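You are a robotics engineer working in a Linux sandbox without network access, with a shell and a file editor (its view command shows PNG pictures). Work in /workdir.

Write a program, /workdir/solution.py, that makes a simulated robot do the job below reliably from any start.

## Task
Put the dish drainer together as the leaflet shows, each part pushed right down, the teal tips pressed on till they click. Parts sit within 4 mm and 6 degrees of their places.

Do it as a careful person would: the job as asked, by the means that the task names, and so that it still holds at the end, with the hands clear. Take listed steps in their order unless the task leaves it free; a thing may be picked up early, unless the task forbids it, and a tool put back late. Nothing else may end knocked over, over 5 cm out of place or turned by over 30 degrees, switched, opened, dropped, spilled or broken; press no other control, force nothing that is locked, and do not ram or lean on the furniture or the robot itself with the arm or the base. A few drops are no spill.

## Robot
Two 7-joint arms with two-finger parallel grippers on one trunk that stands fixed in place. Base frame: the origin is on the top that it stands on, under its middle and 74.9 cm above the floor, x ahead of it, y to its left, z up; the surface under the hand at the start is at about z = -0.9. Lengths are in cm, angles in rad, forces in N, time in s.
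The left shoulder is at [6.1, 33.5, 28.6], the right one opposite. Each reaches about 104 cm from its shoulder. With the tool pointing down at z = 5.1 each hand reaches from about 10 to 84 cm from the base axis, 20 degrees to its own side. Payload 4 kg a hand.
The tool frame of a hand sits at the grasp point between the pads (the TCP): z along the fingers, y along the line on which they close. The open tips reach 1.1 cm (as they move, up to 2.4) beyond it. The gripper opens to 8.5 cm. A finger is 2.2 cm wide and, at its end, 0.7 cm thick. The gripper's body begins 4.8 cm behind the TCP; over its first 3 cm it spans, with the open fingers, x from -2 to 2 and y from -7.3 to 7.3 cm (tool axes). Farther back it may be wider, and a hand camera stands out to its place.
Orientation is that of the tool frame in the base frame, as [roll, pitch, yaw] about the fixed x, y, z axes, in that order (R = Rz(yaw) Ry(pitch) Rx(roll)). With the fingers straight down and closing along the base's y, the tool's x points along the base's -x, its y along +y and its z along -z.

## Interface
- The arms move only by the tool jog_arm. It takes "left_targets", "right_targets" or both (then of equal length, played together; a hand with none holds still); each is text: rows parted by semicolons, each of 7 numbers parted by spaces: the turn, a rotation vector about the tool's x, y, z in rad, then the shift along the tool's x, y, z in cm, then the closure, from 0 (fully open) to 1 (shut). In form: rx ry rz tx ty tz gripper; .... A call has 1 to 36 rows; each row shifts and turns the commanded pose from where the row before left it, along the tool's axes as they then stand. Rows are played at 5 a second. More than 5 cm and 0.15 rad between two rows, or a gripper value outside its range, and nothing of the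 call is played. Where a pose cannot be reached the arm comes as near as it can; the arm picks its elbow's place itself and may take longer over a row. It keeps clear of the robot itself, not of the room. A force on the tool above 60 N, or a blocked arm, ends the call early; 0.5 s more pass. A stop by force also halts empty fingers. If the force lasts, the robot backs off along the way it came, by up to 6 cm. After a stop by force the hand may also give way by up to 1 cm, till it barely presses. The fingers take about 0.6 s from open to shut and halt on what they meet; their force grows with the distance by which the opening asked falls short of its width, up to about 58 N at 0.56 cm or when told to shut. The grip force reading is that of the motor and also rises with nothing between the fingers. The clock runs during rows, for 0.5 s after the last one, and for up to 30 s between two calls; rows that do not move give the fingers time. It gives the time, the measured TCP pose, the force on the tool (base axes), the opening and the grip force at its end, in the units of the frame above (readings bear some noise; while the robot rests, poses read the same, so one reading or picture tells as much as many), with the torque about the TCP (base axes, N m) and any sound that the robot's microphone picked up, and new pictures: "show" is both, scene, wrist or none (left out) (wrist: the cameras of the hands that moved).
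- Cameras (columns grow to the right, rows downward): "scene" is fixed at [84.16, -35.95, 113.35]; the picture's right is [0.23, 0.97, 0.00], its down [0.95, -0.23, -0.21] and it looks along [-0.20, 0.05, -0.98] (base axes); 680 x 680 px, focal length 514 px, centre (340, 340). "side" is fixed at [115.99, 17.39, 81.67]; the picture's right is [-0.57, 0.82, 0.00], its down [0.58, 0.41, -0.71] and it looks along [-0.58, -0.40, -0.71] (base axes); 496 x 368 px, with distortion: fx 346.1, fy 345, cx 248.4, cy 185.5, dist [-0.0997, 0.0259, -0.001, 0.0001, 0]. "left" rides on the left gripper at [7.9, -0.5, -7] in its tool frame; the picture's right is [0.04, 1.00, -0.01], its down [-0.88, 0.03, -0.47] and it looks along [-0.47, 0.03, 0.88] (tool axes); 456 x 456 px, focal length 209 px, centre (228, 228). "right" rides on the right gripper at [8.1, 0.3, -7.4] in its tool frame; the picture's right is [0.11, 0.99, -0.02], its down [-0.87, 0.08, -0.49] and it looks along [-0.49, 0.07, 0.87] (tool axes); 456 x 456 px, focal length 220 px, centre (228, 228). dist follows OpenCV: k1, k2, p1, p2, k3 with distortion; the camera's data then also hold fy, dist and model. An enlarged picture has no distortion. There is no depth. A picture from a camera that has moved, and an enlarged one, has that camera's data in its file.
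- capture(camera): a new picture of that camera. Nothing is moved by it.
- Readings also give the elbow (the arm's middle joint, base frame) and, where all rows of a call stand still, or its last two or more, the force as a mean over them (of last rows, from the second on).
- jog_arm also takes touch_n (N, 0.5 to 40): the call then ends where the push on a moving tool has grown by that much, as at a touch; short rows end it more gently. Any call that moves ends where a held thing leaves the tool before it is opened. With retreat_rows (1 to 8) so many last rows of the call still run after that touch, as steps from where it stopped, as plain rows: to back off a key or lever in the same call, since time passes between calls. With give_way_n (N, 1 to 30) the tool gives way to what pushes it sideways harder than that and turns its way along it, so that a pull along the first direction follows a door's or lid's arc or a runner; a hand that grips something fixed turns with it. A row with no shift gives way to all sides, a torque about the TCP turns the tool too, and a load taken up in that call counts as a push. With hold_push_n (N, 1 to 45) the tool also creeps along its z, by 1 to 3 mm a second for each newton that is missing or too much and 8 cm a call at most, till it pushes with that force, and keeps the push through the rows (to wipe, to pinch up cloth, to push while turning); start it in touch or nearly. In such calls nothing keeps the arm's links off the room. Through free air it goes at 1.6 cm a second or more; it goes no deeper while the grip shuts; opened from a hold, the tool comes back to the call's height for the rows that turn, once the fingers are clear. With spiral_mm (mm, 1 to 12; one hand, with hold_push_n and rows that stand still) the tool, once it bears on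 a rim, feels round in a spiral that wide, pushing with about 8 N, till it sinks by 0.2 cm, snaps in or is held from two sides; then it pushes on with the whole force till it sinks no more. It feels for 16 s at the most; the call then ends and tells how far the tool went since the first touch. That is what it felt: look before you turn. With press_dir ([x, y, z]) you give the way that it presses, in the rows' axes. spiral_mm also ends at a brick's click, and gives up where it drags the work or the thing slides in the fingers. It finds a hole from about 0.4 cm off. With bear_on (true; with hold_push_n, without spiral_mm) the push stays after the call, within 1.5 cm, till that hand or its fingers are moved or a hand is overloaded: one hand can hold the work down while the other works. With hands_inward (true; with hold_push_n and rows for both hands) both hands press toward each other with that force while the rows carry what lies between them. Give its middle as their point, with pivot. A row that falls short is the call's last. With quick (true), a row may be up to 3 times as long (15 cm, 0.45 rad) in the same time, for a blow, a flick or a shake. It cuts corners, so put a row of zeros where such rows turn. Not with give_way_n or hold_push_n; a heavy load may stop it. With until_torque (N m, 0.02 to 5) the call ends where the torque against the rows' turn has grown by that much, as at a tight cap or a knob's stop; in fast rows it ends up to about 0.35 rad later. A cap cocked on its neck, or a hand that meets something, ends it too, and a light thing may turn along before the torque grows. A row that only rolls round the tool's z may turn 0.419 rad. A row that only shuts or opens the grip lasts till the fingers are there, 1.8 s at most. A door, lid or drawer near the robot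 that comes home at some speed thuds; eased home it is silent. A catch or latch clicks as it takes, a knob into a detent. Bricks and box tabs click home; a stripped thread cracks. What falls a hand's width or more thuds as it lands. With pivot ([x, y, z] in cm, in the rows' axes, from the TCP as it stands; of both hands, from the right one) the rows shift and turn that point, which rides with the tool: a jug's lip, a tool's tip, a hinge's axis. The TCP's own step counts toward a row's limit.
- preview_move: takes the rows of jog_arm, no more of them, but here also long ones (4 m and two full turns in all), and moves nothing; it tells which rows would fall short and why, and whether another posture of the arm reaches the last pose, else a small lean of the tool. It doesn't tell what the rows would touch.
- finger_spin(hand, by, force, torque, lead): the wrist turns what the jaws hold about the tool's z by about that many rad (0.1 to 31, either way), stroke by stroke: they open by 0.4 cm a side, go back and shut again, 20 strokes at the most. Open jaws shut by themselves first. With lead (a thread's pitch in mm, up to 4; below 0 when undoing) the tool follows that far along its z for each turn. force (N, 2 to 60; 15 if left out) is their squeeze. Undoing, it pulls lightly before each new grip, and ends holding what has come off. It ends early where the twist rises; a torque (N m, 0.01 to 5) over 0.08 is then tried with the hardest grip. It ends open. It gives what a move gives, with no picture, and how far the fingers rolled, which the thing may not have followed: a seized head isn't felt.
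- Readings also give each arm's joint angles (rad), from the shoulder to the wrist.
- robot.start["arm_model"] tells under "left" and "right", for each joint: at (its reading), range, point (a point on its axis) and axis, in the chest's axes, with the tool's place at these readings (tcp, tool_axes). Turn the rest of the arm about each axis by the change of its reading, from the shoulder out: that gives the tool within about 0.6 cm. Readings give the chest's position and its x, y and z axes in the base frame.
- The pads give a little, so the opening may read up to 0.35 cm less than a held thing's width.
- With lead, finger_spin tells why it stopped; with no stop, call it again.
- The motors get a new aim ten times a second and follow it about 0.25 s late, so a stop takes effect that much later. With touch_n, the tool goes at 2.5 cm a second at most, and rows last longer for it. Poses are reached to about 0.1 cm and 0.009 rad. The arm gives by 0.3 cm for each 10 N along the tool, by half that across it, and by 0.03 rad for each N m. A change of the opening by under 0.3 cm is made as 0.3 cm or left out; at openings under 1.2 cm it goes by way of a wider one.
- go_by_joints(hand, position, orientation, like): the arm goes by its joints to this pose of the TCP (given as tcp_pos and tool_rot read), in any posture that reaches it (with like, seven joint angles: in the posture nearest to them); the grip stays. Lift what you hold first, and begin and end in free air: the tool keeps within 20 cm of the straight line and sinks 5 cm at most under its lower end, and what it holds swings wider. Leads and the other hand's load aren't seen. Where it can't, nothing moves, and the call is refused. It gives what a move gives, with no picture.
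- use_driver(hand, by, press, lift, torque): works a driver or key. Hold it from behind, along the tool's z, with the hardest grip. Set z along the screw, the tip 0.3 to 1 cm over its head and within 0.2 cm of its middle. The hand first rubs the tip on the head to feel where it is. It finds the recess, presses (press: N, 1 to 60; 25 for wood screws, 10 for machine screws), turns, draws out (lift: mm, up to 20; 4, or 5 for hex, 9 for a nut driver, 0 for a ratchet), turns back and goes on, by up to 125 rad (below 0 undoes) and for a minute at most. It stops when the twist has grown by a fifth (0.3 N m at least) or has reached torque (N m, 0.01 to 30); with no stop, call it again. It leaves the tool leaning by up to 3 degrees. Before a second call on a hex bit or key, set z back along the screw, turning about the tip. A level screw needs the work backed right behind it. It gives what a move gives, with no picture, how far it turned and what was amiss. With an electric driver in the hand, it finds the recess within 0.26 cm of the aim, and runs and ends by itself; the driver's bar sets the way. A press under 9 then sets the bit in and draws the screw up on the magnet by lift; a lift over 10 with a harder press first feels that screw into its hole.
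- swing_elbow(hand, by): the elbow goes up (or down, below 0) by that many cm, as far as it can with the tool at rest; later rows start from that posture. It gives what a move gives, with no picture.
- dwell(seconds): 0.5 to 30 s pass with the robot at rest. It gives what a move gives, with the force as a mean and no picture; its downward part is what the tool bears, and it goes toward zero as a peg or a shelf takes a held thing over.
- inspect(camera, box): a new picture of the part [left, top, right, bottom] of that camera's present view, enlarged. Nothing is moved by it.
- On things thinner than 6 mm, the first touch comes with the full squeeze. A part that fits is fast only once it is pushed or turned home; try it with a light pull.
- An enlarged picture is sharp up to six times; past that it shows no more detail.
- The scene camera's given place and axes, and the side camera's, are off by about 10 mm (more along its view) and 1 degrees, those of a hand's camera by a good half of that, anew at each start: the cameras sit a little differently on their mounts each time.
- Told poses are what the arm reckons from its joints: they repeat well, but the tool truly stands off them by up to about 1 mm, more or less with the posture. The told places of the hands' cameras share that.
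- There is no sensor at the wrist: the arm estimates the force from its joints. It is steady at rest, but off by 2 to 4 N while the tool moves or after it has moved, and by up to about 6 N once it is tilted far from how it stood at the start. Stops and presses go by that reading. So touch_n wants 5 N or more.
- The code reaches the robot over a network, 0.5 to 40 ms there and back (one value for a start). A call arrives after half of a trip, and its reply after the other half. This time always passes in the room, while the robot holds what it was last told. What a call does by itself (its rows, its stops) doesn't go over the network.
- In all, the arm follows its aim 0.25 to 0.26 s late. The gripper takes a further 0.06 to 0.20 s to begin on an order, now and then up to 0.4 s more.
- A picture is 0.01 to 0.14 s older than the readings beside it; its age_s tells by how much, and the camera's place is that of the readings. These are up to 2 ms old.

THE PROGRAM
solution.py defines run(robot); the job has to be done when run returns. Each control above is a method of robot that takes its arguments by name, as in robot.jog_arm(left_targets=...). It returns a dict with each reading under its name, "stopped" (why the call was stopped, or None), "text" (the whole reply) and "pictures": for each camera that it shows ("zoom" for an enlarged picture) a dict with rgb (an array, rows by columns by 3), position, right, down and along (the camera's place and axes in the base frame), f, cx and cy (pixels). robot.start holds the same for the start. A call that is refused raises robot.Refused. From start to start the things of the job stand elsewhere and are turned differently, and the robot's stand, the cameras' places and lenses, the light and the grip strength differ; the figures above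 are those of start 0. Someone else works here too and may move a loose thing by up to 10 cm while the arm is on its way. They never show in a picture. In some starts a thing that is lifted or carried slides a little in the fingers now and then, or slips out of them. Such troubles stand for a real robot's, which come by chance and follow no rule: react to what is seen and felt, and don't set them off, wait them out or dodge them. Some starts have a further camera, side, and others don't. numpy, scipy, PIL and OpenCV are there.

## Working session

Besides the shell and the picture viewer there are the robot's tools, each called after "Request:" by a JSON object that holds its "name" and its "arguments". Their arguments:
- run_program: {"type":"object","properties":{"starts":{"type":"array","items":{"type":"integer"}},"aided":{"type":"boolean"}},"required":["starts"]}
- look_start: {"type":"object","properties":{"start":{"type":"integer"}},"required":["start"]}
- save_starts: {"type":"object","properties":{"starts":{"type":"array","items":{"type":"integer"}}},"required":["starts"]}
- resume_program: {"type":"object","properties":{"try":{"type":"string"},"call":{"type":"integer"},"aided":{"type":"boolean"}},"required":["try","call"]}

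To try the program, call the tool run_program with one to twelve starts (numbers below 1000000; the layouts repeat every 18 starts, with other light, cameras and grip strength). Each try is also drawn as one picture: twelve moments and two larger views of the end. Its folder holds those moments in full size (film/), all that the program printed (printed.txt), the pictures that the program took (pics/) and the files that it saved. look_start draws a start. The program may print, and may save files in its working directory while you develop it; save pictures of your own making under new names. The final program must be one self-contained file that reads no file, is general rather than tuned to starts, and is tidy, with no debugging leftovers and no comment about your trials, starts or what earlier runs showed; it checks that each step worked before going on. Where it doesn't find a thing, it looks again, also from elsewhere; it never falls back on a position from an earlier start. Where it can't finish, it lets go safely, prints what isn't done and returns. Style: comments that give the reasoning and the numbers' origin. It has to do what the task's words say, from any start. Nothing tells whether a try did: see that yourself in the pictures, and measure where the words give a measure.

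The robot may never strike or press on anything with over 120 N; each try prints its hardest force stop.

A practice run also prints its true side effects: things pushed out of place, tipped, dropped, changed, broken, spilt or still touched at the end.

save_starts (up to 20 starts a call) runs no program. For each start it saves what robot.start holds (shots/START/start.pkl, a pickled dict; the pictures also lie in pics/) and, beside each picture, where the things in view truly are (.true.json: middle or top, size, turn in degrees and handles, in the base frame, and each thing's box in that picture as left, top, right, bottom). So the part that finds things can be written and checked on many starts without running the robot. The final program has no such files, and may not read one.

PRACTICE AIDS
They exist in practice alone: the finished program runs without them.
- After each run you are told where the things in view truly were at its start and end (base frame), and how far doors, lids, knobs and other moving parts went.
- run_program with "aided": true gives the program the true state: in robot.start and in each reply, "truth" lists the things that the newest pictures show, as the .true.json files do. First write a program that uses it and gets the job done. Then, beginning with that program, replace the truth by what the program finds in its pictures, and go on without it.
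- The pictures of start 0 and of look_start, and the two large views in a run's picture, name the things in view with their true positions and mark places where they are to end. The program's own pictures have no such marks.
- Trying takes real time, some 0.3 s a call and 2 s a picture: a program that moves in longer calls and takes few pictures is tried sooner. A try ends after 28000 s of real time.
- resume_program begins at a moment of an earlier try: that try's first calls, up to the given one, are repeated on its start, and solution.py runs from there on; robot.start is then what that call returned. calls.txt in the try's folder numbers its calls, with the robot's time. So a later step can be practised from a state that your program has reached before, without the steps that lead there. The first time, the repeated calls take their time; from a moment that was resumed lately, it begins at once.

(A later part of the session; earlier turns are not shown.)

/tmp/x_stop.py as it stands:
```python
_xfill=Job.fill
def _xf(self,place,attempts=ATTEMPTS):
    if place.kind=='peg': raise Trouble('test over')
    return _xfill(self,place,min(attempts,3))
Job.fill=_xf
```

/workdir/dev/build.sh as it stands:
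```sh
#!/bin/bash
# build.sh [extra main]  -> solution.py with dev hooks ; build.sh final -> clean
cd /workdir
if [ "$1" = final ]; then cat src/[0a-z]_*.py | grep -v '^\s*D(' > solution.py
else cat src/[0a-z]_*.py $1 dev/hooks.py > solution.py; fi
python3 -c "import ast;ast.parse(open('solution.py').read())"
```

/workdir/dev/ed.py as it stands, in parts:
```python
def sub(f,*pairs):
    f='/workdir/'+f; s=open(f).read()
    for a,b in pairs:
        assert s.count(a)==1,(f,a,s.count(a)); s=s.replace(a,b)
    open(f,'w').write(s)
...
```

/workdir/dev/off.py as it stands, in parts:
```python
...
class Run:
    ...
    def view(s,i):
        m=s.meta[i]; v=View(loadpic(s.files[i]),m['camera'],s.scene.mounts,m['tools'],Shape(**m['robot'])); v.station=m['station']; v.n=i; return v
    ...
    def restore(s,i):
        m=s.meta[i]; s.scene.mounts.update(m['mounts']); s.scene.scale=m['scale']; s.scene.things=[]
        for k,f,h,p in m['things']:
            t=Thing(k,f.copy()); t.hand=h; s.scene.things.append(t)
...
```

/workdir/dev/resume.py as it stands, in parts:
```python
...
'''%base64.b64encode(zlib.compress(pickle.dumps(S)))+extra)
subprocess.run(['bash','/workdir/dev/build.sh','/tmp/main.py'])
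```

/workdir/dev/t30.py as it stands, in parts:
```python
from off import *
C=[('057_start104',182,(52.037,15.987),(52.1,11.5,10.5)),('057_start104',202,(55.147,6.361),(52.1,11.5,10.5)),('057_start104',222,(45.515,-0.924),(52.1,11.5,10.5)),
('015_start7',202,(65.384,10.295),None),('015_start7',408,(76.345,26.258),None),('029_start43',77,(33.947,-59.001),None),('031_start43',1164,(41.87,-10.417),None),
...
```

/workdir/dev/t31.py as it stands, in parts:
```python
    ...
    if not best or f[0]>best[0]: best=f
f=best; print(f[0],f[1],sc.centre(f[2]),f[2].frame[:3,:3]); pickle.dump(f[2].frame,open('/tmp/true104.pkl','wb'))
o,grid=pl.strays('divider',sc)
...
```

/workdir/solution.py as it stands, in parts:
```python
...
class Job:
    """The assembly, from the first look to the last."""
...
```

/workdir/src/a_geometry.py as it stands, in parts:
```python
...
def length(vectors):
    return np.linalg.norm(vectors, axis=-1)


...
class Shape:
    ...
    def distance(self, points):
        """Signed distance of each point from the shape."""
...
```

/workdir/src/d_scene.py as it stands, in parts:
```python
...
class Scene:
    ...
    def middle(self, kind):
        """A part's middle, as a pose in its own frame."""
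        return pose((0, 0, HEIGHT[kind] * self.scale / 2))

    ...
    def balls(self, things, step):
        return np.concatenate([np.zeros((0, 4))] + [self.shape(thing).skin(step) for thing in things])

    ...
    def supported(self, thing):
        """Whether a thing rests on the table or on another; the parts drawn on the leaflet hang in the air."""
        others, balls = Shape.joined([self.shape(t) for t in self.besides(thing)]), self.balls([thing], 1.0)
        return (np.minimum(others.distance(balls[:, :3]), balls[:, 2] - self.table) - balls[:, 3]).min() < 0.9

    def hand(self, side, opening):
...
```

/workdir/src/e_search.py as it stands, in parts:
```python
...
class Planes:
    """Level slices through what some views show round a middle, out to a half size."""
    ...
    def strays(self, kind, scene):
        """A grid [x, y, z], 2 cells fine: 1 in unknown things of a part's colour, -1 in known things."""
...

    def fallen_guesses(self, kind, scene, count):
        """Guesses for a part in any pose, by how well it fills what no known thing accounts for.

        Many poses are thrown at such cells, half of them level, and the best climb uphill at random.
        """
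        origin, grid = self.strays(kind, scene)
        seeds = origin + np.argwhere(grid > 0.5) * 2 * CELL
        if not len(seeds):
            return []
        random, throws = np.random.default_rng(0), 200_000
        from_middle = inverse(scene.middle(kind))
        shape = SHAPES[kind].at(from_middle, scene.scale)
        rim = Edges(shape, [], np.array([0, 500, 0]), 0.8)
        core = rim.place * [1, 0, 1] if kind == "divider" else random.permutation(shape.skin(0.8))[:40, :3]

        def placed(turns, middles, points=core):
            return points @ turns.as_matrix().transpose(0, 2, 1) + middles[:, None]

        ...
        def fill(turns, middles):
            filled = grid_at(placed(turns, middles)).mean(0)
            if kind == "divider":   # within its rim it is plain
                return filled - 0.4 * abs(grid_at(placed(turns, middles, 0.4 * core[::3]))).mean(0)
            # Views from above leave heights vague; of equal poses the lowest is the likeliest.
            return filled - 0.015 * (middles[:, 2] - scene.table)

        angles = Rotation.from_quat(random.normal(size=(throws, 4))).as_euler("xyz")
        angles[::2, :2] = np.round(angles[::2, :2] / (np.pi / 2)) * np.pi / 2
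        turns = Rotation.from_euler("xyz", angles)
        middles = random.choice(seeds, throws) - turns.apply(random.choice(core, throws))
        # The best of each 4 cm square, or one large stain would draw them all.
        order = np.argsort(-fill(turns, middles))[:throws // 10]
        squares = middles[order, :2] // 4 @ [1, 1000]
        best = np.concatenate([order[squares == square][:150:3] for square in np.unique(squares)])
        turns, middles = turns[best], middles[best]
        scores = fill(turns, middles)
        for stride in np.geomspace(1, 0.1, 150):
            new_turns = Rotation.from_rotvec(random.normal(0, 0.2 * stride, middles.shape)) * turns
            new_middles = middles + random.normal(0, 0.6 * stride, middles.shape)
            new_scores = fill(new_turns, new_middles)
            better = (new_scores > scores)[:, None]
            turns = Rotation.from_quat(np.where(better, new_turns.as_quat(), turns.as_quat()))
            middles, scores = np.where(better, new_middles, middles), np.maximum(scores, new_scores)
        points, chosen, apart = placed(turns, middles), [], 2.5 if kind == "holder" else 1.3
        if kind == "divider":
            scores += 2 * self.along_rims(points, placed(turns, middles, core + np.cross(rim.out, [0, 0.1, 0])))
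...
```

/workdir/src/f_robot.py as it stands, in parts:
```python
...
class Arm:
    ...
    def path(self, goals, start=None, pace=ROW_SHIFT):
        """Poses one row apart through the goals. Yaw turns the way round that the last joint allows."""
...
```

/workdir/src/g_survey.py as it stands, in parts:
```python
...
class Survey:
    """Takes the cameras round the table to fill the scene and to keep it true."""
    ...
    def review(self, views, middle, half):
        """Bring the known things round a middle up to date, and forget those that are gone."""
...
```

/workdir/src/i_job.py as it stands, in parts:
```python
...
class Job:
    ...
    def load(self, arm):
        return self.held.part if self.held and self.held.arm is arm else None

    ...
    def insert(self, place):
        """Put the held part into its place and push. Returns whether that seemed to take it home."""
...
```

View /tmp/m.png

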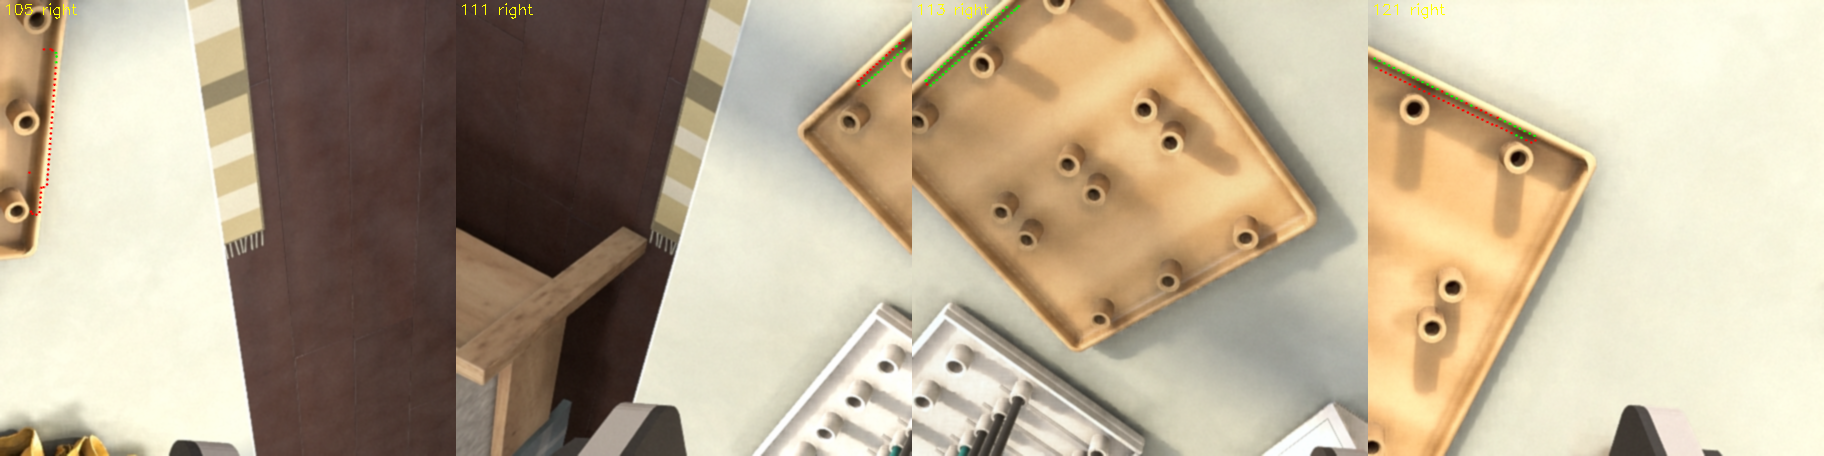

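```bash
cd /workdir/dev; cat > /tmp/e10.py <<'EOF'
import sys; sys.path.insert(0,'/workdir/dev')
from ed import *
sub('src/d_scene.py',
('''        return (np.minimum(others.distance(balls[:, :3]), balls[:, 2] - self.table) - balls[:, 3]).min() < 0.9
''','''        heights = balls[:, 2] - balls[:, 3] - self.table
        return heights.min() > -0.9 and np.minimum(others.distance(balls[:, :3]) - balls[:, 3], heights).min() < 0.9
'''))
EOF
python3 /tmp/e10.py; cat > t34.py <<'EOF'
from off import *
import off,inspect,textwrap
off.D=lambda *a: None
src=open('/workdir/src/e_search.py').read(); src=textwrap.dedent(src[src.index('    def fallen_guesses'):])
true=pickle.load(open('/tmp/true104.pkl','rb'))
V={'base':[], 'climb':[('[:150:3]','[:450:3]')], 'throws':[('200_000','600_000')], 'face.25':[('0.4 * abs','0.25 * abs')],'face.6':[('0.4 * abs','0.6 * abs')],
 'blur':[('random, throws =','sharp=grid; grid=ndimage.gaussian_filter(grid,1); random, throws ='),('        for stride in','        for stride in'),("    for stride in np.geomspace(1, 0.1, 150):\n","    for n,stride in enumerate(np.geomspace(1, 0.1, 150)):\n        if n==80: grid=sharp; scores=fill(turns,middles)\n")],
 'half':[('    turns = Rotation.from_euler("xyz", angles)','    angles[1::4,0]=0\n    turns = Rotation.from_euler("xyz", angles)')],
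 'long':[('0.1, 150','0.1, 450')]}
P=[]
for name,n0,mid in [('057_start104',182,(52.037,15.987)),('057_start104',202,(55.147,6.361)),('057_start104',222,(45.515,-0.924))]:
    r=Run(name); mid=np.array([*mid,0]); sc=r.scene; r.restore(n0+19)
    views=[r.view(i) for i in range(n0,n0+20)]
    views=sum([views[i:i+4] for i in range(16,-1,-4)],[])
    for i in range(0,20,4):
        for v in views[i:i+4]: v.shift=views[i].shift
    class R: scene=sc
    sv=Survey(R); sv.review(views,mid,15); pl=Planes(views,mid,21); og=pl.strays('divider',sc); pl.strays=lambda *a,og=og: og; P.append((pl,sc))
for k in list(V)[int(sys.argv[1])::2]:
    out=[]; t=time.time()
    for pl,sc in P:
        for seed in range(3):
            s=src.replace('default_rng(0)','default_rng(%d)'%seed)
            for a,b in V[k]: s=s.replace(a,b)
            exec(s,vars(off)); G=off.fallen_guesses(pl,'divider',sc,20)
            ok=[i for i,g in enumerate(G) if length(((g-true)@sc.middle('divider'))[:3,3])<1.6 and abs(g[:3,2]@true[:3,2])>.95]
            out.append(ok[0] if ok else '-')
    print(k,out,'%.0f s'%((time.time()-t)/9),flush=True)
EOF
export OMP_NUM_THREADS=1 OPENBLAS_NUM_THREADS=1; (timeout 570 python3 t34.py 0 > /tmp/o1 2>&1 & timeout 570 python3 t34.py 1 > /tmp/o2 2>&1; wait); cat /tmp/o1 /tmp/o2 | cut -c1-140
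```

```text
base [3, 5, 14, '-', 11, '-', 19, 2, '-'] 4 s
throws [1, 2, 1, '-', 10, '-', '-', '-', '-'] 8 s
face.6 [4, '-', '-', '-', '-', 4, 9, '-', '-'] 5 s
half [3, 2, 3, 17, '-', '-', '-', '-', '-'] 4 s
climb [1, 2, 1, '-', '-', '-', 9, '-', 11] 6 s
face.25 [1, 5, 1, '-', 0, '-', '-', '-', '-'] 4 s
blur [2, 1, 2, '-', '-', 9, '-', '-', '-'] 4 s
long [5, 1, 1, 6, 4, '-', '-', 10, '-'] 8 s
```

```bash
cd /workdir/dev; sed -i 's/np.geomspace(1, 0.1, 150)/np.geomspace(1, 0.1, 300)/' ../src/e_search.py; cat > /tmp/x_doubt.py <<'EOF'
def _sd(self): self.doubt=np.array([52.03,15.91,22.18])
Job.steady_divider=_sd
EOF
python3 resume.py 057_start104:377 /tmp/x_stop.py /tmp/x_doubt.py 2>&1 | tail -3; sed -i 's/min(attempts,3)/min(attempts,5)/' ../solution.py; grep -c _Proxy ../solution.py
```

```text
2
```

Request:
{"name": "resume_program", "arguments": {"try": "057_start104", "call": 377}}

```text
start 104: the program ran to its end; ended at 798 s after 175 calls; force stops 0; side effects: none; picture: runs/062_start104/film.png
truly, at the start (base frame, cm): drainer base middle [55.1, 6.4, 1.0], turned 92.0 degrees; tall black hoop middle [57.3, -27.6, 5.0], turned -137.0 degrees; tall black hoop middle [69.6, -20.5, 5.0], turned 135.0 degrees; tall black hoop middle [61.6, -16.3, 5.0], turned -91.0 degrees; low teal hoop middle [68.7, -30.7, 3.3], turned 57.0 degrees; low teal hoop middle [60.0, -23.1, 3.3], turned -160.0 degrees; low teal hoop middle [67.8, -25.3, 3.3], turned 96.0 degrees; black peg middle [64.1, 36.6, 4.4], turned 18.0 degrees; black peg middle [61.8, 33.7, 4.4], turned -151.0 degrees; black peg middle [55.5, 29.2, 4.4], turned 130.0 degrees; black peg middle [52.0, 30.0, 4.4], turned 51.0 degrees; cutlery holder middle [50.1, 39.5, 4.0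], turned -26.0 degrees; black divider middle [56.7, 46.1, 5.0], turned 126.0 degrees; teal tip middle [59.9, 42.1, 0.8], turned -9.0 degrees; teal tip middle [59.0, 36.5, 0.8], turned 62.0 degrees; teal tip middle [55.0, 34.7, 0.8], turned 63.0 degrees
truly, at the end (base frame, cm): drainer base middle [55.1, 6.4, 1.0], turned 91.0 degrees; tall black hoop middle [52.5, -3.3, 5.8], turned -89.0 degrees; tall black hoop middle [52.5, -5.9, 5.8], turned 91.0 degrees; tall black hoop middle [52.4, -0.6, 5.8], turned -89.0 degrees; low teal hoop middle [52.2, 7.4, 4.1], turned 92.0 degrees; low teal hoop middle [52.2, 4.8, 4.1], turned -89.0 degrees; low teal hoop middle [52.3, 2.1, 4.1], turned 91.0 degrees; black peg middle [64.1, 36.6, 4.4], turned 18.0 degrees; black peg middle [61.8, 33.7, 4.4], turned -151.0 degrees; black peg middle [55.5, 29.2, 4.4], turned 130.0 degrees; black peg middle [52.0, 30.0, 4.4], turned 51.0 degrees; cutlery holder middle [52.0, 15.9, 4.9], turned -89.0 degrees; black divider middle [52.0, 15.9, 6.2], turned -88.0 degrees; teal tip middle [59.9, 42.1, 0.8], turned -9.0 degrees; teal tip middle [59.0, 36.5, 0.8], turned 62.0 degrees; teal tip middle [55.0, 34.7, 0.8], turned 63.0 degrees
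Giving up, as test over.
Not fitted: 4 x peg, 4 x tip
```

```bash
cd /workdir/dev; bash build.sh; python3 lint.py | head; grep -v "fallen\|push" ../runs/062_start104/dev.txt | cut -c1-130 | head -30; ls ../runs | grep -E "start(8|26|44|62|80|98)$"; ls ../shots | tr '\n' ' '; cp -r ../src /tmp/src_063
```

```text
nodoc fill 5
 528.1 #27 SEARCH [52.03, 15.91] 0 20
 528.1 #27    guesses divider [1.85 1.63 1.46 1.45 1.44 1.44 1.42 1.41 1.38 1.37]
 528.1 #27   FOUND divider 0.95 777 [52.099 15.169 13.78 ] up [-0.74  -0.005 -0.673]
 528.1 #27   missing {}
 528.1 #27   RELAY 0
 562.0 #29   SPOT left [37.146 52.313 -0.644] 0.1
 562.0 #29   RELAY 1
 567.9 #32   SPOT right [ 41.146 -39.687  -0.644] 0.1
 567.9 #32   REMOVAL divider
 567.9 #32 === PLAN 7 divider left cost 1.6 at [52.099 15.169 13.78 ] lean 0.05 0.05 open 2.0 [0.    0.    1.238]
 576.4 #35 pre-grasp 1.0 82 [-0.04  -0.025 -0.001] [-0.    -0.001  0.004]
 578.5 #38 pre-grasp 1.0 84 [ 0.001 -0.001 -0.003] [-0.001 -0.001  0.   ]
 584.1 #42 gripped 0.35 of 0.38 [-1.5, 0.2, 1.2] [-0.001  0.115  0.329]
 598.3 #47    > jog_arm {'touch_n': 9.0} stopped in row 11 (left hand): touch; the  {}
 599.8 #48    > jog_arm {'touch_n': 9.0} stopped in row 5 (left hand): touch; the c {}
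 599.8 #48   set down -0.33718710857083156
 620.5 #78 SEARCH [36.988, 55.895] 24 20
 620.5 #78   gone? divider 0.26 699 [36.988 55.895  7.196]
 620.5 #78    guesses divider [2.35 1.95 1.63 1.51 1.49 1.48 1.48 1.48 1.47 1.47]
 620.5 #78   FOUND divider 0.95 731 [36.985 58.074  1.729] up [-1. -0. -0.]
 620.5 #78   missing {}
 620.5 #78   RELAY 0
 645.7 #80   SPOT left [27.146 52.313 -0.644] 0.25
 645.7 #80   RELAY 1
 652.2 #83   SPOT right [ 41.146 -39.687  -0.644] 0.1
 652.2 #83   REMOVAL divider
 652.2 #83 === PLAN 7 divider left cost 0.6 at [36.985 58.074  1.729] lean 0.16 0.16 open 2.0 [0.    0.    1.038]
 659.7 #86 pre-grasp 0.72 115 [0.012 0.026 0.002] [ 0.    -0.    -0.001]
 664.4 #89 pre-grasp 0.99 118 [0.016 0.032 0.002] [ 0. -0. -0.]
 670.0 #93 gripped 0.35 of 0.38 [-2.1, 0.5, 1.5] [-0.012  0.05   0.417]
007_start26
016_start44
0 1 10 104 11 12 123457 13 14 15 16 17 18 19 2 20 21 22 23 24 25 26 27 271828 28 29 3 30 31 314159 32 33 34 35 36 39 4 40 42 43 46 48 5 53 6 654321 7 74 777777 86 88 9 94 
```

Request:
{"name": "look_start", "arguments": {"start": 116}}

```text
t: 0.0
left_tcp_pos: [53.66, 8.57, 28.54]
left_tool_rot: [-3.141, 0.0, 3.142]
left_force: [0.0, 0.0, 0.0]
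left_torque: [0.0, 0.0, 0.0]
left_gripper_width: 8.52
left_finger_force: 0.1
left_joint angles: [0.232, 0.607, -0.463, 1.145, 0.258, 1.443, 2.487]
left_elbow: [29.29, 28.09, 63.31]
right_tcp_pos: [48.32, -24.97, 29.36]
right_tool_rot: [-3.141, 0.001, 3.142]
right_force: [0.0, 0.0, 0.0]
right_torque: [0.0, 0.0, 0.0]
right_gripper_width: 8.52
right_finger_force: 0.0
right_joint angles: [-0.529, 0.553, -1.173, 1.508, 0.513, 1.419, 2.473]
right_elbow: [24.19, -44.71, 64.69]
chest position: [-0.01, 0.01, 28.57]
chest axes: [[1.0, 0.0001, 0.0], [-0.0001, 1.0, 0.0], [0.0, 0.0, 1.0]]
pictures: runs/063_start116/pics/000_scene.png, runs/063_start116/pics/000_right.png, runs/063_start116/pics/000_left.png, runs/063_start116/pics/000_side.png
```

```bash
cd /workdir; ls runs/007_start26 runs/016_start44 | head -20; tail -3 runs/016_start44/printed.txt; tail -2 runs/016_start44/dev.txt | cut -c1-150
```

```text
runs/007_start26:
calls.txt
dev.txt
film
film.png
log.pkl
pics
printed.txt
solution.py

runs/016_start44:
calls.txt
dev.txt
film
film.png
log.pkl
pics
printed.txt
solution.py
Trying anew, as the fingers missed the tip.
The dish drainer is put together.
 903.3 #754   CHECK 0.92 869 [ 0.008 -0.028  0.017] tilt 0.006 low hoop base [ 54.711 -15.553  -0.148]
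 936.9 #755 real 1315 s; calls 1094 s of which pictures 133 s (336)
```

Request:
{"name": "run_program", "arguments": {"starts": [105,106,107,108,109,110,111,112,113,114,115,116]}}

```text
start 105: the program ran to its end; ended at 1703 s after 1208 calls; force stops 0; side effects: none; picture: runs/064_start105/film.png
truly, at the start (base frame, cm): drainer base middle [46.0, -5.8, 1.3], turned 80.0 degrees; tall black hoop middle [45.9, -43.5, 5.7], turned 42.0 degrees; tall black hoop middle [57.7, -39.3, 5.7], turned -33.0 degrees; tall black hoop middle [56.6, -30.2, 5.7], turned 95.0 degrees; low teal hoop middle [56.9, -35.3, 3.8], turned 123.0 degrees; low teal hoop middle [46.0, -36.9, 3.8], turned 24.0 degrees; low teal hoop middle [45.1, -30.5, 3.8], turned 98.0 degrees; black peg middle [60.2, 16.0, 5.1], turned 29.0 degrees; black peg middle [56.3, 17.3, 5.1], turned -148.0 degrees; black peg middle [50.2, 15.3, 5.1], turned -174.0 degrees; black peg middle [47.6, 17.6, 5.1], turned -152.0 degrees; cutlery holder middle [49.4, 28.3, 4.6], turned 111.0 degrees; black divider middle [61.1, 28.4, 5.7], turned 104.0 degrees; teal tip middle [63.1, 18.1, 1.1], turned -179.0 degrees; teal tip middle [56.4, 20.5, 1.1], turned 108.0 degrees; teal tip middle [52.8, 22.3, 1.1], turned -37.0 degrees
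truly, at the end (base frame, cm): drainer base middle [46.0, -5.8, 1.3], turned 80.0 degrees; tall black hoop middle [41.0, -15.5, 6.6], turned 80.0 degrees; tall black hoop middle [40.4, -18.4, 6.6], turned -100.0 degrees; tall black hoop middle [41.5, -12.6, 6.6], turned 79.0 degrees; low teal hoop middle [42.6, -6.9, 4.8], turned 80.0 degrees; low teal hoop middle [42.0, -9.8, 4.8], turned -101.0 degrees; low teal hoop middle [43.1, -4.0, 4.8], turned 80.0 degrees; black peg middle [51.5, -13.8, 6.1], turned 4.0 degrees; black peg middle [50.5, -19.3, 6.0], turned 170.0 degrees; black peg middle [53.6, -2.5, 6.0], turned 158.0 degrees; black peg middle [52.6, -8.1, 6.0], turned -176.0 degrees; cutlery holder middle [44.7, 5.0, 5.5], turned 80.0 degrees; black divider middle [44.7, 5.0, 7.1], turned 79.0 degrees; teal tip middle [53.6, -2.5, 11.0], turned -56.0 degrees; teal tip middle [51.5, -13.8, 11.0], turned 159.0 degrees; teal tip middle [52.6, -8.1, 10.9], turned 30.0 degrees
Trying anew, as the right arm stopped in row 11 (right hand): the held thing left the tool; the commanded pose is now the measured one.
Trying anew, as the low hoop is no longer where it was.
Trying anew, as the low hoop is no longer where it was.
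Trying anew, as the low hoop is no longer where it was.
The dish drainer is put together.

start 106: the program ran to its end; ended at 1157 s after 893 calls; force stops 0; side effects: none; picture: runs/064_start106/film.png
truly, at the start (base frame, cm): drainer base middle [44.9, 13.6, 1.1], turned 114.0 degrees; tall black hoop middle [62.6, -19.5, 5.0], turned 180.0 degrees; tall black hoop middle [72.0, -13.6, 5.0], turned -5.0 degrees; tall black hoop middle [64.5, -5.2, 5.0], turned -54.0 degrees; low teal hoop middle [68.7, -8.5, 3.4], turned -178.0 degrees; low teal hoop middle [59.8, -15.8, 3.4], turned -32.0 degrees; low teal hoop middle [55.9, -11.7, 3.4], turned 108.0 degrees; black peg middle [44.0, 42.4, 4.5], turned -155.0 degrees; black peg middle [40.5, 38.4, 4.5], turned 10.0 degrees; black peg middle [37.5, 34.7, 4.5], turned -127.0 degrees; black peg middle [33.0, 32.2, 4.5], turned 51.0 degrees; cutlery holder middle [28.3, 45.1, 4.1], turned -62.0 degrees; black divider middle [37.2, 51.9, 5.1], turned 130.0 degrees; teal tip middle [44.7, 46.0, 0.9], turned -118.0 degrees; teal tip middle [40.1, 42.4, 0.9], turned -32.0 degrees; teal tip middle [34.4, 42.1, 0.9], turned 151.0 degrees
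truly, at the end (base frame, cm): drainer base middle [44.8, 13.5, 1.1], turned 114.0 degrees; tall black hoop middle [45.9, 3.7, 6.0], turned 114.0 degrees; tall black hoop middle [47.1, 1.4, 6.0], turned -66.0 degrees; tall black hoop middle [45.0, 6.2, 5.9], turned -66.0 degrees; low teal hoop middle [42.8, 11.0, 4.3], turned 113.0 degrees; low teal hoop middle [43.9, 8.6, 4.2], turned -66.0 degrees; low teal hoop middle [41.7, 13.4, 4.4], turned 114.0 degrees; black peg middle [55.1, 5.7, 5.3], turned 169.0 degrees; black peg middle [48.8, 19.9, 5.3], turned -26.0 degrees; black peg middle [50.9, 15.2, 5.3], turned -148.0 degrees; black peg middle [52.9, 10.5, 5.3], turned 29.0 degrees; cutlery holder middle [38.4, 21.1, 4.9], turned -66.0 degrees; black divider middle [38.4, 21.1, 6.3], turned 113.0 degrees; teal tip middle [52.9, 10.6, 9.8], turned -140.0 degrees; teal tip middle [55.0, 5.7, 9.8], turned 52.0 degrees; teal tip middle [50.9, 15.2, 9.8], turned -155.0 degrees
The dish drainer is put together.

start 107: the program ran to its end; ended at 991 s after 766 calls; force stops 0; side effects: none; picture: runs/064_start107/film.png
truly, at the start (base frame, cm): drainer base middle [53.6, -4.7, 1.2], turned 94.0 degrees; tall black hoop middle [69.0, -39.5, 5.4], turned -54.0 degrees; tall black hoop middle [55.9, -37.9, 5.4], turned 141.0 degrees; tall black hoop middle [54.7, -32.2, 5.4], turned 151.0 degrees; low teal hoop middle [58.8, -42.5, 3.6], turned -81.0 degrees; low teal hoop middle [65.0, -34.5, 3.6], turned -43.0 degrees; low teal hoop middle [65.5, -29.2, 3.6], turned -79.0 degrees; black peg middle [70.2, 22.0, 4.9], turned 157.0 degrees; black peg middle [67.5, 23.7, 4.9], turned 29.0 degrees; black peg middle [62.8, 19.8,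 4.9], turned 42.0 degrees; black peg middle [55.2, 17.9, 4.9], turned -11.0 degrees; cutlery holder middle [57.0, 32.7, 4.4], turned -75.0 degrees; black divider middle [68.5, 35.1, 5.5], turned 107.0 degrees; teal tip middle [70.4, 29.6, 1.0], turned 10.0 degrees; teal tip middle [63.6, 25.8, 1.0], turned 115.0 degrees; teal tip middle [59.2, 26.7, 1.0], turned 97.0 degrees
truly, at the end (base frame, cm): drainer base middle [53.5, -4.6, 1.2], turned 94.0 degrees; tall black hoop middle [51.3, -17.9, 6.4], turned -86.0 degrees; tall black hoop middle [51.2, -15.0, 6.4], turned 94.0 degrees; tall black hoop middle [50.9, -12.1, 6.4], turned 94.0 degrees; low teal hoop middle [50.8, -9.3, 4.6], turned -86.0 degrees; low teal hoop middle [50.4, -3.5, 4.6], turned -86.0 degrees; low teal hoop middle [50.6, -6.4, 4.6], turned -86.0 degrees; black peg middle [60.0, 0.5, 5.8], turned 145.0 degrees; black peg middle [60.4, -5.1, 5.8], turned 3.0 degrees; black peg middle [61.1, -16.4, 5.8], turned 16.0 degrees; black peg middle [60.7, -10.8, 5.8], turned -36.0 degrees; cutlery holder middle [49.7, 5.5, 5.3], turned -86.0 degrees; black divider middle [49.7, 5.5, 6.8], turned 94.0 degrees; teal tip middle [60.0, 0.5, 10.6], turned 88.0 degrees; teal tip middle [60.4, -5.1, 10.6], turned 163.0 degrees; teal tip middle [60.7, -10.8, 10.6], turned 116.0 degrees
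Trying anew, as the right arm stopped in row 4 (right hand): the held thing left the tool; the commanded pose is now the measured one.
The dish drainer is put together.

start 108: the program ran to its end; ended at 1046 s after 767 calls; force stops 0; side effects: none; picture: runs/064_start108/film.png
truly, at the start (base frame, cm): drainer base middle [53.0, -26.4, 0.7], turned 82.0 degrees; tall black hoop middle [43.4, -63.4, 5.0], turned -64.0 degrees; tall black hoop middle [56.0, -59.5, 5.0], turned 16.0 degrees; tall black hoop middle [46.3, -51.5, 5.0], turned -157.0 degrees; low teal hoop middle [50.5, -66.2, 3.2], turned -94.0 degrees; low teal hoop middle [44.0, -56.4, 3.2], turned -106.0 degrees; low teal hoop middle [55.7, -52.1, 3.2], turned -103.0 degrees; black peg middle [72.2, -4.5, 4.5], turned 10.0 degrees; black peg middle [67.6, -1.9, 4.5], turned 67.0 degrees; black peg middle [62.6, -1.7, 4.5], turned -170.0 degrees; black peg middle [54.8, -4.5, 4.5], turned 169.0 degrees; cutlery holder middle [62.6, 7.9, 4.0], turned -83.0 degrees; black divider middle [73.5, 8.4, 5.1], turned 83.0 degrees; teal tip middle [71.3, -0.9, 0.5], turned 178.0 degrees; teal tip middle [66.7, 1.7, 0.5], turned 162.0 degrees; teal tip middle [63.0, 2.8, 0.5], turned 111.0 degrees
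truly, at the end (base frame, cm): drainer base middle [52.9, -26.4, 0.7], turned 82.0 degrees; tall black hoop middle [48.0, -39.1, 6.0], turned -98.0 degrees; tall black hoop middle [48.4, -36.3, 6.0], turned 82.0 degrees; tall black hoop middle [48.8, -33.4, 6.0], turned -98.0 degrees; low teal hoop middle [50.0, -24.8, 4.2], turned -98.0 degrees; low teal hoop middle [49.6, -27.7, 4.2], turned -98.0 degrees; low teal hoop middle [49.2, -30.5, 4.2], turned -98.0 degrees; black peg middle [60.4, -22.7, 5.4], turned -11.0 degrees; black peg middle [59.6, -28.4, 5.6], turned 45.0 degrees; black peg middle [58.8, -34.0, 5.4], turned 153.0 degrees; black peg middle [58.0, -39.7, 5.4], turned 126.0 degrees; cutlery holder middle [51.2, -15.8, 4.9], turned -98.0 degrees; black divider middle [51.2, -15.8, 6.4], turned 83.0 degrees; teal tip middle [59.6, -28.4, 10.4], turned 62.0 degrees; teal tip middle [60.4, -22.7, 10.3], turned 80.0 degrees; teal tip middle [58.8, -34.0, 10.3], turned 43.0 degrees
The dish drainer is put together.

start 109: the program ran to its end; ended at 1031 s after 792 calls; force stops 0; side effects: none; picture: runs/064_start109/film.png
truly, at the start (base frame, cm): drainer base middle [49.9, -9.2, 0.7], turned 84.0 degrees; tall black hoop middle [54.6, -39.3, 4.9], turned -125.0 degrees; tall black hoop middle [65.3, -39.1, 4.9], turned 68.0 degrees; tall black hoop middle [56.3, -34.5, 4.9], turned 74.0 degrees; low teal hoop middle [68.8, -44.8, 3.1], turned -123.0 degrees; low teal hoop middle [57.5, -46.2, 3.1], turned -112.0 degrees; low teal hoop middle [65.9, -33.7, 3.1], turned -96.0 degrees; black peg middle [62.2, 26.1, 4.3], turned 38.0 degrees; black peg middle [59.1, 24.2, 4.3], turned 67.0 degrees; black peg middle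 [55.7, 21.4, 4.3], turned 22.0 degrees; black peg middle [51.6, 18.9, 4.3], turned -37.0 degrees; cutlery holder middle [48.4, 30.1, 3.9], turned -58.0 degrees; black divider middle [56.9, 34.9, 4.9], turned 124.0 degrees; teal tip middle [60.3, 30.9, 0.5], turned -141.0 degrees; teal tip middle [56.2, 27.2, 0.5], turned -85.0 degrees; teal tip middle [53.7, 25.2, 0.5], turned 19.0 degrees
truly, at the end (base frame, cm): drainer base middle [49.7, -9.3, 0.7], turned 84.0 degrees; tall black hoop middle [45.4, -21.7, 5.8], turned -96.0 degrees; tall black hoop middle [45.8, -18.9, 5.8], turned 85.0 degrees; tall black hoop middle [46.0, -16.1, 5.8], turned 84.0 degrees; low teal hoop middle [46.9, -7.8, 4.1], turned -96.0 degrees; low teal hoop middle [46.6, -10.6, 4.1], turned -96.0 degrees; low teal hoop middle [46.3, -13.4, 4.0], turned -96.0 degrees; black peg middle [56.2, -11.0, 5.2], turned 4.0 degrees; black peg middle [56.8, -5.5, 5.2], turned 46.0 degrees; black peg middle [55.7, -16.4, 5.2], turned -13.0 degrees; black peg middle [55.1, -21.9, 5.2], turned -71.0 degrees; cutlery holder middle [47.8, 1.0, 4.8], turned -96.0 degrees; black divider middle [47.8, 1.1, 6.2], turned 84.0 degrees; teal tip middle [56.8, -5.5, 9.9], turned -71.0 degrees; teal tip middle [55.7, -16.4, 9.9], turned -16.0 degrees; teal tip middle [56.1, -10.9, 9.9], turned 88.0 degrees
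The dish drainer is put together.

start 110: the program ran to its end; ended at 930 s after 731 calls; force stops 0; side effects: none; picture: runs/064_start110/film.png
truly, at the start (base frame, cm): drainer base middle [42.2, 2.1, 0.8], turned 84.0 degrees; tall black hoop middle [58.5, -34.1, 4.7], turned 156.0 degrees; tall black hoop middle [44.1, -32.7, 4.7], turned 48.0 degrees; tall black hoop middle [45.3, -26.9, 4.7], turned -106.0 degrees; low teal hoop middle [52.1, -24.5, 3.1], turned -75.0 degrees; low teal hoop middle [47.0, -38.0, 3.1], turned 59.0 degrees; low teal hoop middle [53.9, -31.3, 3.1], turned 116.0 degrees; black peg middle [56.8, 29.2, 4.2], turned 178.0 degrees; black peg middle [50.5, 29.9, 4.2], turned 10.0 degrees; black peg middle [46.2, 30.1, 4.2], turned -125.0 degrees; black peg middle [43.2, 30.9, 4.2], turned -161.0 degrees; cutlery holder middle [48.3, 41.1, 3.8], turned 93.0 degrees; black divider middle [59.7, 38.3, 4.7], turned 73.0 degrees; teal tip middle [58.4, 32.7, 0.6], turned 27.0 degrees; teal tip middle [52.5, 33.9, 0.6], turned -62.0 degrees; teal tip middle [48.3, 34.7, 0.6], turned 58.0 degrees
truly, at the end (base frame, cm): drainer base middle [42.2, 2.1, 0.8], turned 84.0 degrees; tall black hoop middle [38.2, -9.5, 5.6], turned 84.0 degrees; tall black hoop middle [38.4, -6.9, 5.5], turned 84.0 degrees; tall black hoop middle [38.7, -4.3, 5.5], turned -96.0 degrees; low teal hoop middle [39.5, 3.5, 3.9], turned -96.0 degrees; low teal hoop middle [39.0, -1.7, 3.9], turned 84.0 degrees; low teal hoop middle [39.3, 0.9, 3.9], turned 84.0 degrees; black peg middle [48.8, 5.7, 5.0], turned 143.0 degrees; black peg middle [47.7, -4.6, 5.0], turned -26.0 degrees; black peg middle [48.3, 0.5, 5.0], turned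 -162.0 degrees; black peg middle [47.2, -9.8, 5.0], turned 144.0 degrees; cutlery holder middle [40.3, 11.8, 4.6], turned 84.0 degrees; black divider middle [40.3, 11.8, 6.0], turned -96.0 degrees; teal tip middle [48.3, 0.5, 9.4], turned 50.0 degrees; teal tip middle [47.1, -9.8, 9.5], turned -10.0 degrees; teal tip middle [47.7, -4.6, 9.5], turned 112.0 degrees
The dish drainer is put together.

start 111: the program ran to its end; ended at 1132 s after 876 calls; force stops 1, the hardest at 60 N; side effects: none; picture: runs/064_start111/film.png
truly, at the start (base frame, cm): drainer base middle [56.9, 0.9, 1.4], turned 101.0 degrees; tall black hoop middle [65.4, -32.2, 5.4], turned -102.0 degrees; tall black hoop middle [73.8, -27.7, 5.4], turned 165.0 degrees; tall black hoop middle [59.7, -21.8, 5.4], turned 111.0 degrees; low teal hoop middle [71.6, -24.1, 3.7], turned 164.0 degrees; low teal hoop middle [64.0, -26.0, 3.7], turned -48.0 degrees; low teal hoop middle [68.3, -20.0, 3.7], turned -59.0 degrees; black peg middle [67.6, 29.2, 4.9], turned -153.0 degrees; black peg middle [60.0, 31.2, 4.9], turned -98.0 degrees; black peg middle [54.8, 27.4, 4.9], turned 107.0 degrees; black peg middle [50.4, 27.9, 4.9], turned 154.0 degrees; cutlery holder middle [53.7, 39.6, 4.4], turned 137.0 degrees; black divider middle [62.9, 42.2, 5.5], turned 103.0 degrees; teal tip middle [62.7, 33.8, 1.2], turned 30.0 degrees; teal tip middle [59.9, 35.0, 1.2], turned -79.0 degrees; teal tip middle [54.9, 33.1, 1.2], turned 75.0 degrees
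truly, at the end (base frame, cm): drainer base middle [56.7, 0.8, 1.4], turned 101.0 degrees; tall black hoop middle [55.7, -9.3, 6.3], turned -78.0 degrees; tall black hoop middle [56.3, -11.9, 6.3], turned 101.0 degrees; tall black hoop middle [55.2, -6.6, 6.3], turned 101.0 degrees; low teal hoop middle [54.7, -4.0, 4.6], turned 101.0 degrees; low teal hoop middle [54.1, -1.3, 4.6], turned -79.0 degrees; low teal hoop middle [53.6, 1.3, 4.6], turned -79.0 degrees; black peg middle [64.1, -4.1, 5.7], turned 174.0 degrees; black peg middle [65.2, -9.3, 5.7], turned -131.0 degrees; black peg middle [62.1, 6.3, 5.7], turned 88.0 degrees; black peg middle [63.1, 1.0, 5.7], turned 121.0 degrees; cutlery holder middle [52.0, 9.7, 5.3], turned 101.0 degrees; black divider middle [52.0, 9.7, 6.7], turned 101.0 degrees; teal tip middle [63.1, 1.0, 10.3], turned 87.0 degrees; teal tip middle [65.2, -9.3, 10.3], turned -45.0 degrees; teal tip middle [64.1, -4.1, 10.3], turned 116.0 degrees
The dish drainer is put together.

start 112: the program ran to its end; ended at 1023 s after 743 calls; force stops 0; side effects: none; picture: runs/064_start112/film.png
truly, at the start (base frame, cm): drainer base middle [60.7, -4.0, 1.1], turned 100.0 degrees; tall black hoop middle [69.9, -44.1, 5.5], turned -58.0 degrees; tall black hoop middle [75.5, -35.0, 5.5], turned -74.0 degrees; tall black hoop middle [63.1, -33.1, 5.5], turned 139.0 degrees; low teal hoop middle [78.8, -39.3, 3.6], turned 137.0 degrees; low teal hoop middle [65.3, -38.1, 3.6], turned -11.0 degrees; low teal hoop middle [71.9, -26.5, 3.6], turned 159.0 degrees; black peg middle [69.5, 20.2, 4.9], turned -50.0 degrees; black peg middle [65.1, 21.0, 4.9], turned -43.0 degrees; black peg middle [58.9, 19.0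, 4.9], turned 123.0 degrees; black peg middle [54.2, 16.8, 4.9], turned -31.0 degrees; cutlery holder middle [54.1, 29.1, 4.4], turned 16.0 degrees; black divider middle [67.6, 33.3, 5.5], turned 105.0 degrees; teal tip middle [70.3, 24.9, 0.9], turned -41.0 degrees; teal tip middle [63.5, 25.0, 0.9], turned -139.0 degrees; teal tip middle [58.0, 21.8, 0.9], turned -155.0 degrees
truly, at the end (base frame, cm): drainer base middle [60.7, -4.0, 1.1], turned 100.0 degrees; tall black hoop middle [59.4, -14.7, 6.4], turned -80.0 degrees; tall black hoop middle [59.9, -17.6, 6.4], turned -80.0 degrees; tall black hoop middle [58.9, -11.9, 6.4], turned 100.0 degrees; low teal hoop middle [58.4, -9.0, 4.6], turned 100.0 degrees; low teal hoop middle [57.9, -6.2, 4.6], turned -80.0 degrees; low teal hoop middle [57.4, -3.3, 4.6], turned 100.0 degrees; black peg middle [66.5, 1.8, 5.8], turned -55.0 degrees; black peg middle [67.6, -3.8, 5.8], turned -63.0 degrees; black peg middle [68.6, -9.4, 5.8], turned 102.0 degrees; black peg middle [69.6, -15.0, 5.8], turned -66.0 degrees; cutlery holder middle [55.7, 5.7, 5.3], turned 100.0 degrees; black divider middle [55.7, 5.7, 6.9], turned 100.0 degrees; teal tip middle [66.6, 1.8, 10.7], turned 44.0 degrees; teal tip middle [67.6, -3.8, 10.7], turned -114.0 degrees; teal tip middle [68.6, -9.4, 10.7], turned 111.0 degrees
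The dish drainer is put together.

start 113: the program ran to its end; ended at 1070 s after 809 calls; force stops 0; side effects: none; picture: runs/064_start113/film.png
truly, at the start (base frame, cm): drainer base middle [46.0, -3.8, 0.7], turned 94.0 degrees; tall black hoop middle [46.9, -35.3, 4.9], turned 56.0 degrees; tall black hoop middle [54.9, -43.0, 4.9], turned -133.0 degrees; tall black hoop middle [58.2, -31.1, 4.9], turned 30.0 degrees; low teal hoop middle [55.4, -40.2, 3.1], turned -128.0 degrees; low teal hoop middle [43.3, -39.5, 3.1], turned 57.0 degrees; low teal hoop middle [46.7, -27.4, 3.1], turned -104.0 degrees; black peg middle [62.9, 19.1, 4.3], turned 67.0 degrees; black peg middle [57.5, 17.5, 4.3], turned -89.0 degrees; black peg middle [52.2, 18.1, 4.3], turned 49.0 degrees; black peg middle [48.3, 16.9, 4.3], turned -174.0 degrees; cutlery holder middle [53.5, 32.3, 3.9], turned -94.0 degrees; black divider middle [63.8, 30.5, 4.9], turned 88.0 degrees; teal tip middle [62.9, 23.2, 0.6], turned -172.0 degrees; teal tip middle [59.2, 21.5, 0.6], turned 156.0 degrees; teal tip middle [54.9, 21.7, 0.6], turned 61.0 degrees
truly, at the end (base frame, cm): drainer base middle [46.0, -3.9, 0.7], turned 94.0 degrees; tall black hoop middle [43.6, -11.2, 5.8], turned 95.0 degrees; tall black hoop middle [43.8, -14.0, 5.8], turned -85.0 degrees; tall black hoop middle [44.0, -16.7, 5.8], turned 94.0 degrees; low teal hoop middle [43.4, -8.5, 4.0], turned -85.0 degrees; low teal hoop middle [43.2, -5.7, 4.0], turned 95.0 degrees; low teal hoop middle [42.9, -3.0, 4.0], turned -86.0 degrees; black peg middle [53.0, -9.8, 5.2], turned 39.0 degrees; black peg middle [53.5, -15.3, 5.2], turned -114.0 degrees; black peg middle [52.6, -4.4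, 5.2], turned 24.0 degrees; black peg middle [52.2, 1.1, 5.2], turned 161.0 degrees; cutlery holder middle [42.2, 5.8, 4.8], turned -86.0 degrees; black divider middle [42.2, 5.8, 6.2], turned 94.0 degrees; teal tip middle [53.0, -9.8, 9.9], turned -109.0 degrees; teal tip middle [52.2, 1.1, 9.9], turned -95.0 degrees; teal tip middle [52.7, -4.4, 9.9], turned 66.0 degrees
The dish drainer is put together.

start 114: the program ran to its end; ended at 1079 s after 812 calls; force stops 0; side effects: none; picture: runs/064_start114/film.png
truly, at the start (base frame, cm): drainer base middle [48.2, -2.1, 1.4], turned -23.0 degrees; tall black hoop middle [40.1, -40.9, 5.4], turned -153.0 degrees; tall black hoop middle [49.4, -42.8, 5.4], turned -29.0 degrees; tall black hoop middle [47.1, -50.3, 5.4], turned -120.0 degrees; low teal hoop middle [43.7, -35.7, 3.7], turned 61.0 degrees; low teal hoop middle [38.0, -45.6, 3.7], turned -146.0 degrees; low teal hoop middle [53.8, -37.5, 3.7], turned 46.0 degrees; black peg middle [60.5, 10.5, 4.9], turned -144.0 degrees; black peg middle [53.6, 13.4, 4.9], turned -84.0 degrees; black peg middle [50.3, 15.9, 4.9], turned 10.0 degrees; black peg middle [49.8, 19.0, 4.9], turned 171.0 degrees; cutlery holder middle [57.2, 25.9, 4.4], turned 158.0 degrees; black divider middle [66.5, 21.1, 5.5], turned 57.0 degrees; teal tip middle [63.6, 15.8, 1.2], turned -155.0 degrees; teal tip middle [58.4, 18.5, 1.2], turned -27.0 degrees; teal tip middle [55.4, 18.3, 1.2], turned 42.0 degrees
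truly, at the end (base frame, cm): drainer base middle [48.2, -2.1, 1.4], turned -23.0 degrees; tall black hoop middle [40.4, 4.4, 6.3], turned -23.0 degrees; tall black hoop middle [38.0, 5.5, 6.3], turned -23.0 degrees; tall black hoop middle [43.0, 3.3, 6.3], turned -24.0 degrees; low teal hoop middle [50.4, 0.1, 4.6], turned 156.0 degrees; low teal hoop middle [47.9, 1.2, 4.6], turned -23.0 degrees; low teal hoop middle [45.4, 2.3, 4.6], turned 156.0 degrees; black peg middle [35.0, -3.3, 5.8], turned -137.0 degrees; black peg middle [39.8, -5.4, 5.8], turned -122.0 degrees; black peg middle [44.7, -7.6, 5.8], turned 16.0 degrees; black peg middle [49.6, -9.7, 5.8], turned 149.0 degrees; cutlery holder middle [58.1, -3.3, 5.3], turned -24.0 degrees; black divider middle [58.1, -3.3, 6.7], turned -24.0 degrees; teal tip middle [49.6, -9.7, 10.3], turned -117.0 degrees; teal tip middle [44.7, -7.6, 10.3], turned 37.0 degrees; teal tip middle [39.8, -5.4, 10.3], turned 109.0 degrees
The dish drainer is put together.

start 115: the simulator could not run this start; take another

start 116: the program ran to its end; ended at 1172 s after 885 calls; force stops 0; side effects: none; picture: runs/064_start116/film.png
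truly, at the start (base frame, cm): drainer base middle [54.8, -15.5, 1.4], turned 101.0 degrees; tall black hoop middle [54.1, -53.5, 5.2], turned -120.0 degrees; tall black hoop middle [66.9, -47.3, 5.2], turned -164.0 degrees; tall black hoop middle [67.9, -42.8, 5.2], turned -143.0 degrees; low teal hoop middle [63.8, -56.3, 3.6], turned -125.0 degrees; low teal hoop middle [59.0, -44.4, 3.6], turned 79.0 degrees; low teal hoop middle [58.6, -40.1, 3.6], turned -81.0 degrees; black peg middle [74.8, 6.9, 4.7], turned -4.0 degrees; black peg middle [68.3, 6.9, 4.7], turned 91.0 degrees; black peg middle [65.4, 9.3, 4.7], turned -99.0 degrees; black peg middle [60.0, 7.3, 4.7], turned -133.0 degrees; cutlery holder middle [60.8, 19.8, 4.3], turned -96.0 degrees; black divider middle [72.3, 19.9, 5.3], turned 94.0 degrees; teal tip middle [74.3, 10.4, 1.2], turned 84.0 degrees; teal tip middle [68.6, 14.6, 1.2], turned -81.0 degrees; teal tip middle [65.3, 13.6, 1.2], turned 123.0 degrees
truly, at the end (base frame, cm): drainer base middle [54.7, -15.6, 1.4], turned 101.0 degrees; tall black hoop middle [53.3, -22.7, 6.1], turned -78.0 degrees; tall black hoop middle [53.8, -25.3, 6.1], turned -79.0 degrees; tall black hoop middle [54.3, -27.8, 6.1], turned -79.0 degrees; low teal hoop middle [52.2, -17.6, 4.4], turned -78.0 degrees; low teal hoop middle [51.7, -15.0, 4.4], turned 101.0 degrees; low teal hoop middle [52.7, -20.1, 4.4], turned -79.0 degrees; black peg middle [59.9, -10.2, 5.6], turned -23.0 degrees; black peg middle [60.9, -15.3, 5.6], turned 88.0 degrees; black peg middle [61.9, -20.3, 5.6], turned -131.0 degrees; black peg middle [62.9, -25.3, 5.6], turned -152.0 degrees; cutlery holder middle [50.1, -6.9, 5.1], turned -79.0 degrees; black divider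 middle [50.1, -6.9, 6.5], turned 101.0 degrees; teal tip middle [59.9, -10.3, 10.1], turned -22.0 degrees; teal tip middle [61.9, -20.3, 9.9], turned -159.0 degrees; teal tip middle [62.9, -25.3, 10.0], turned 28.0 degrees
The dish drainer is put together.
```

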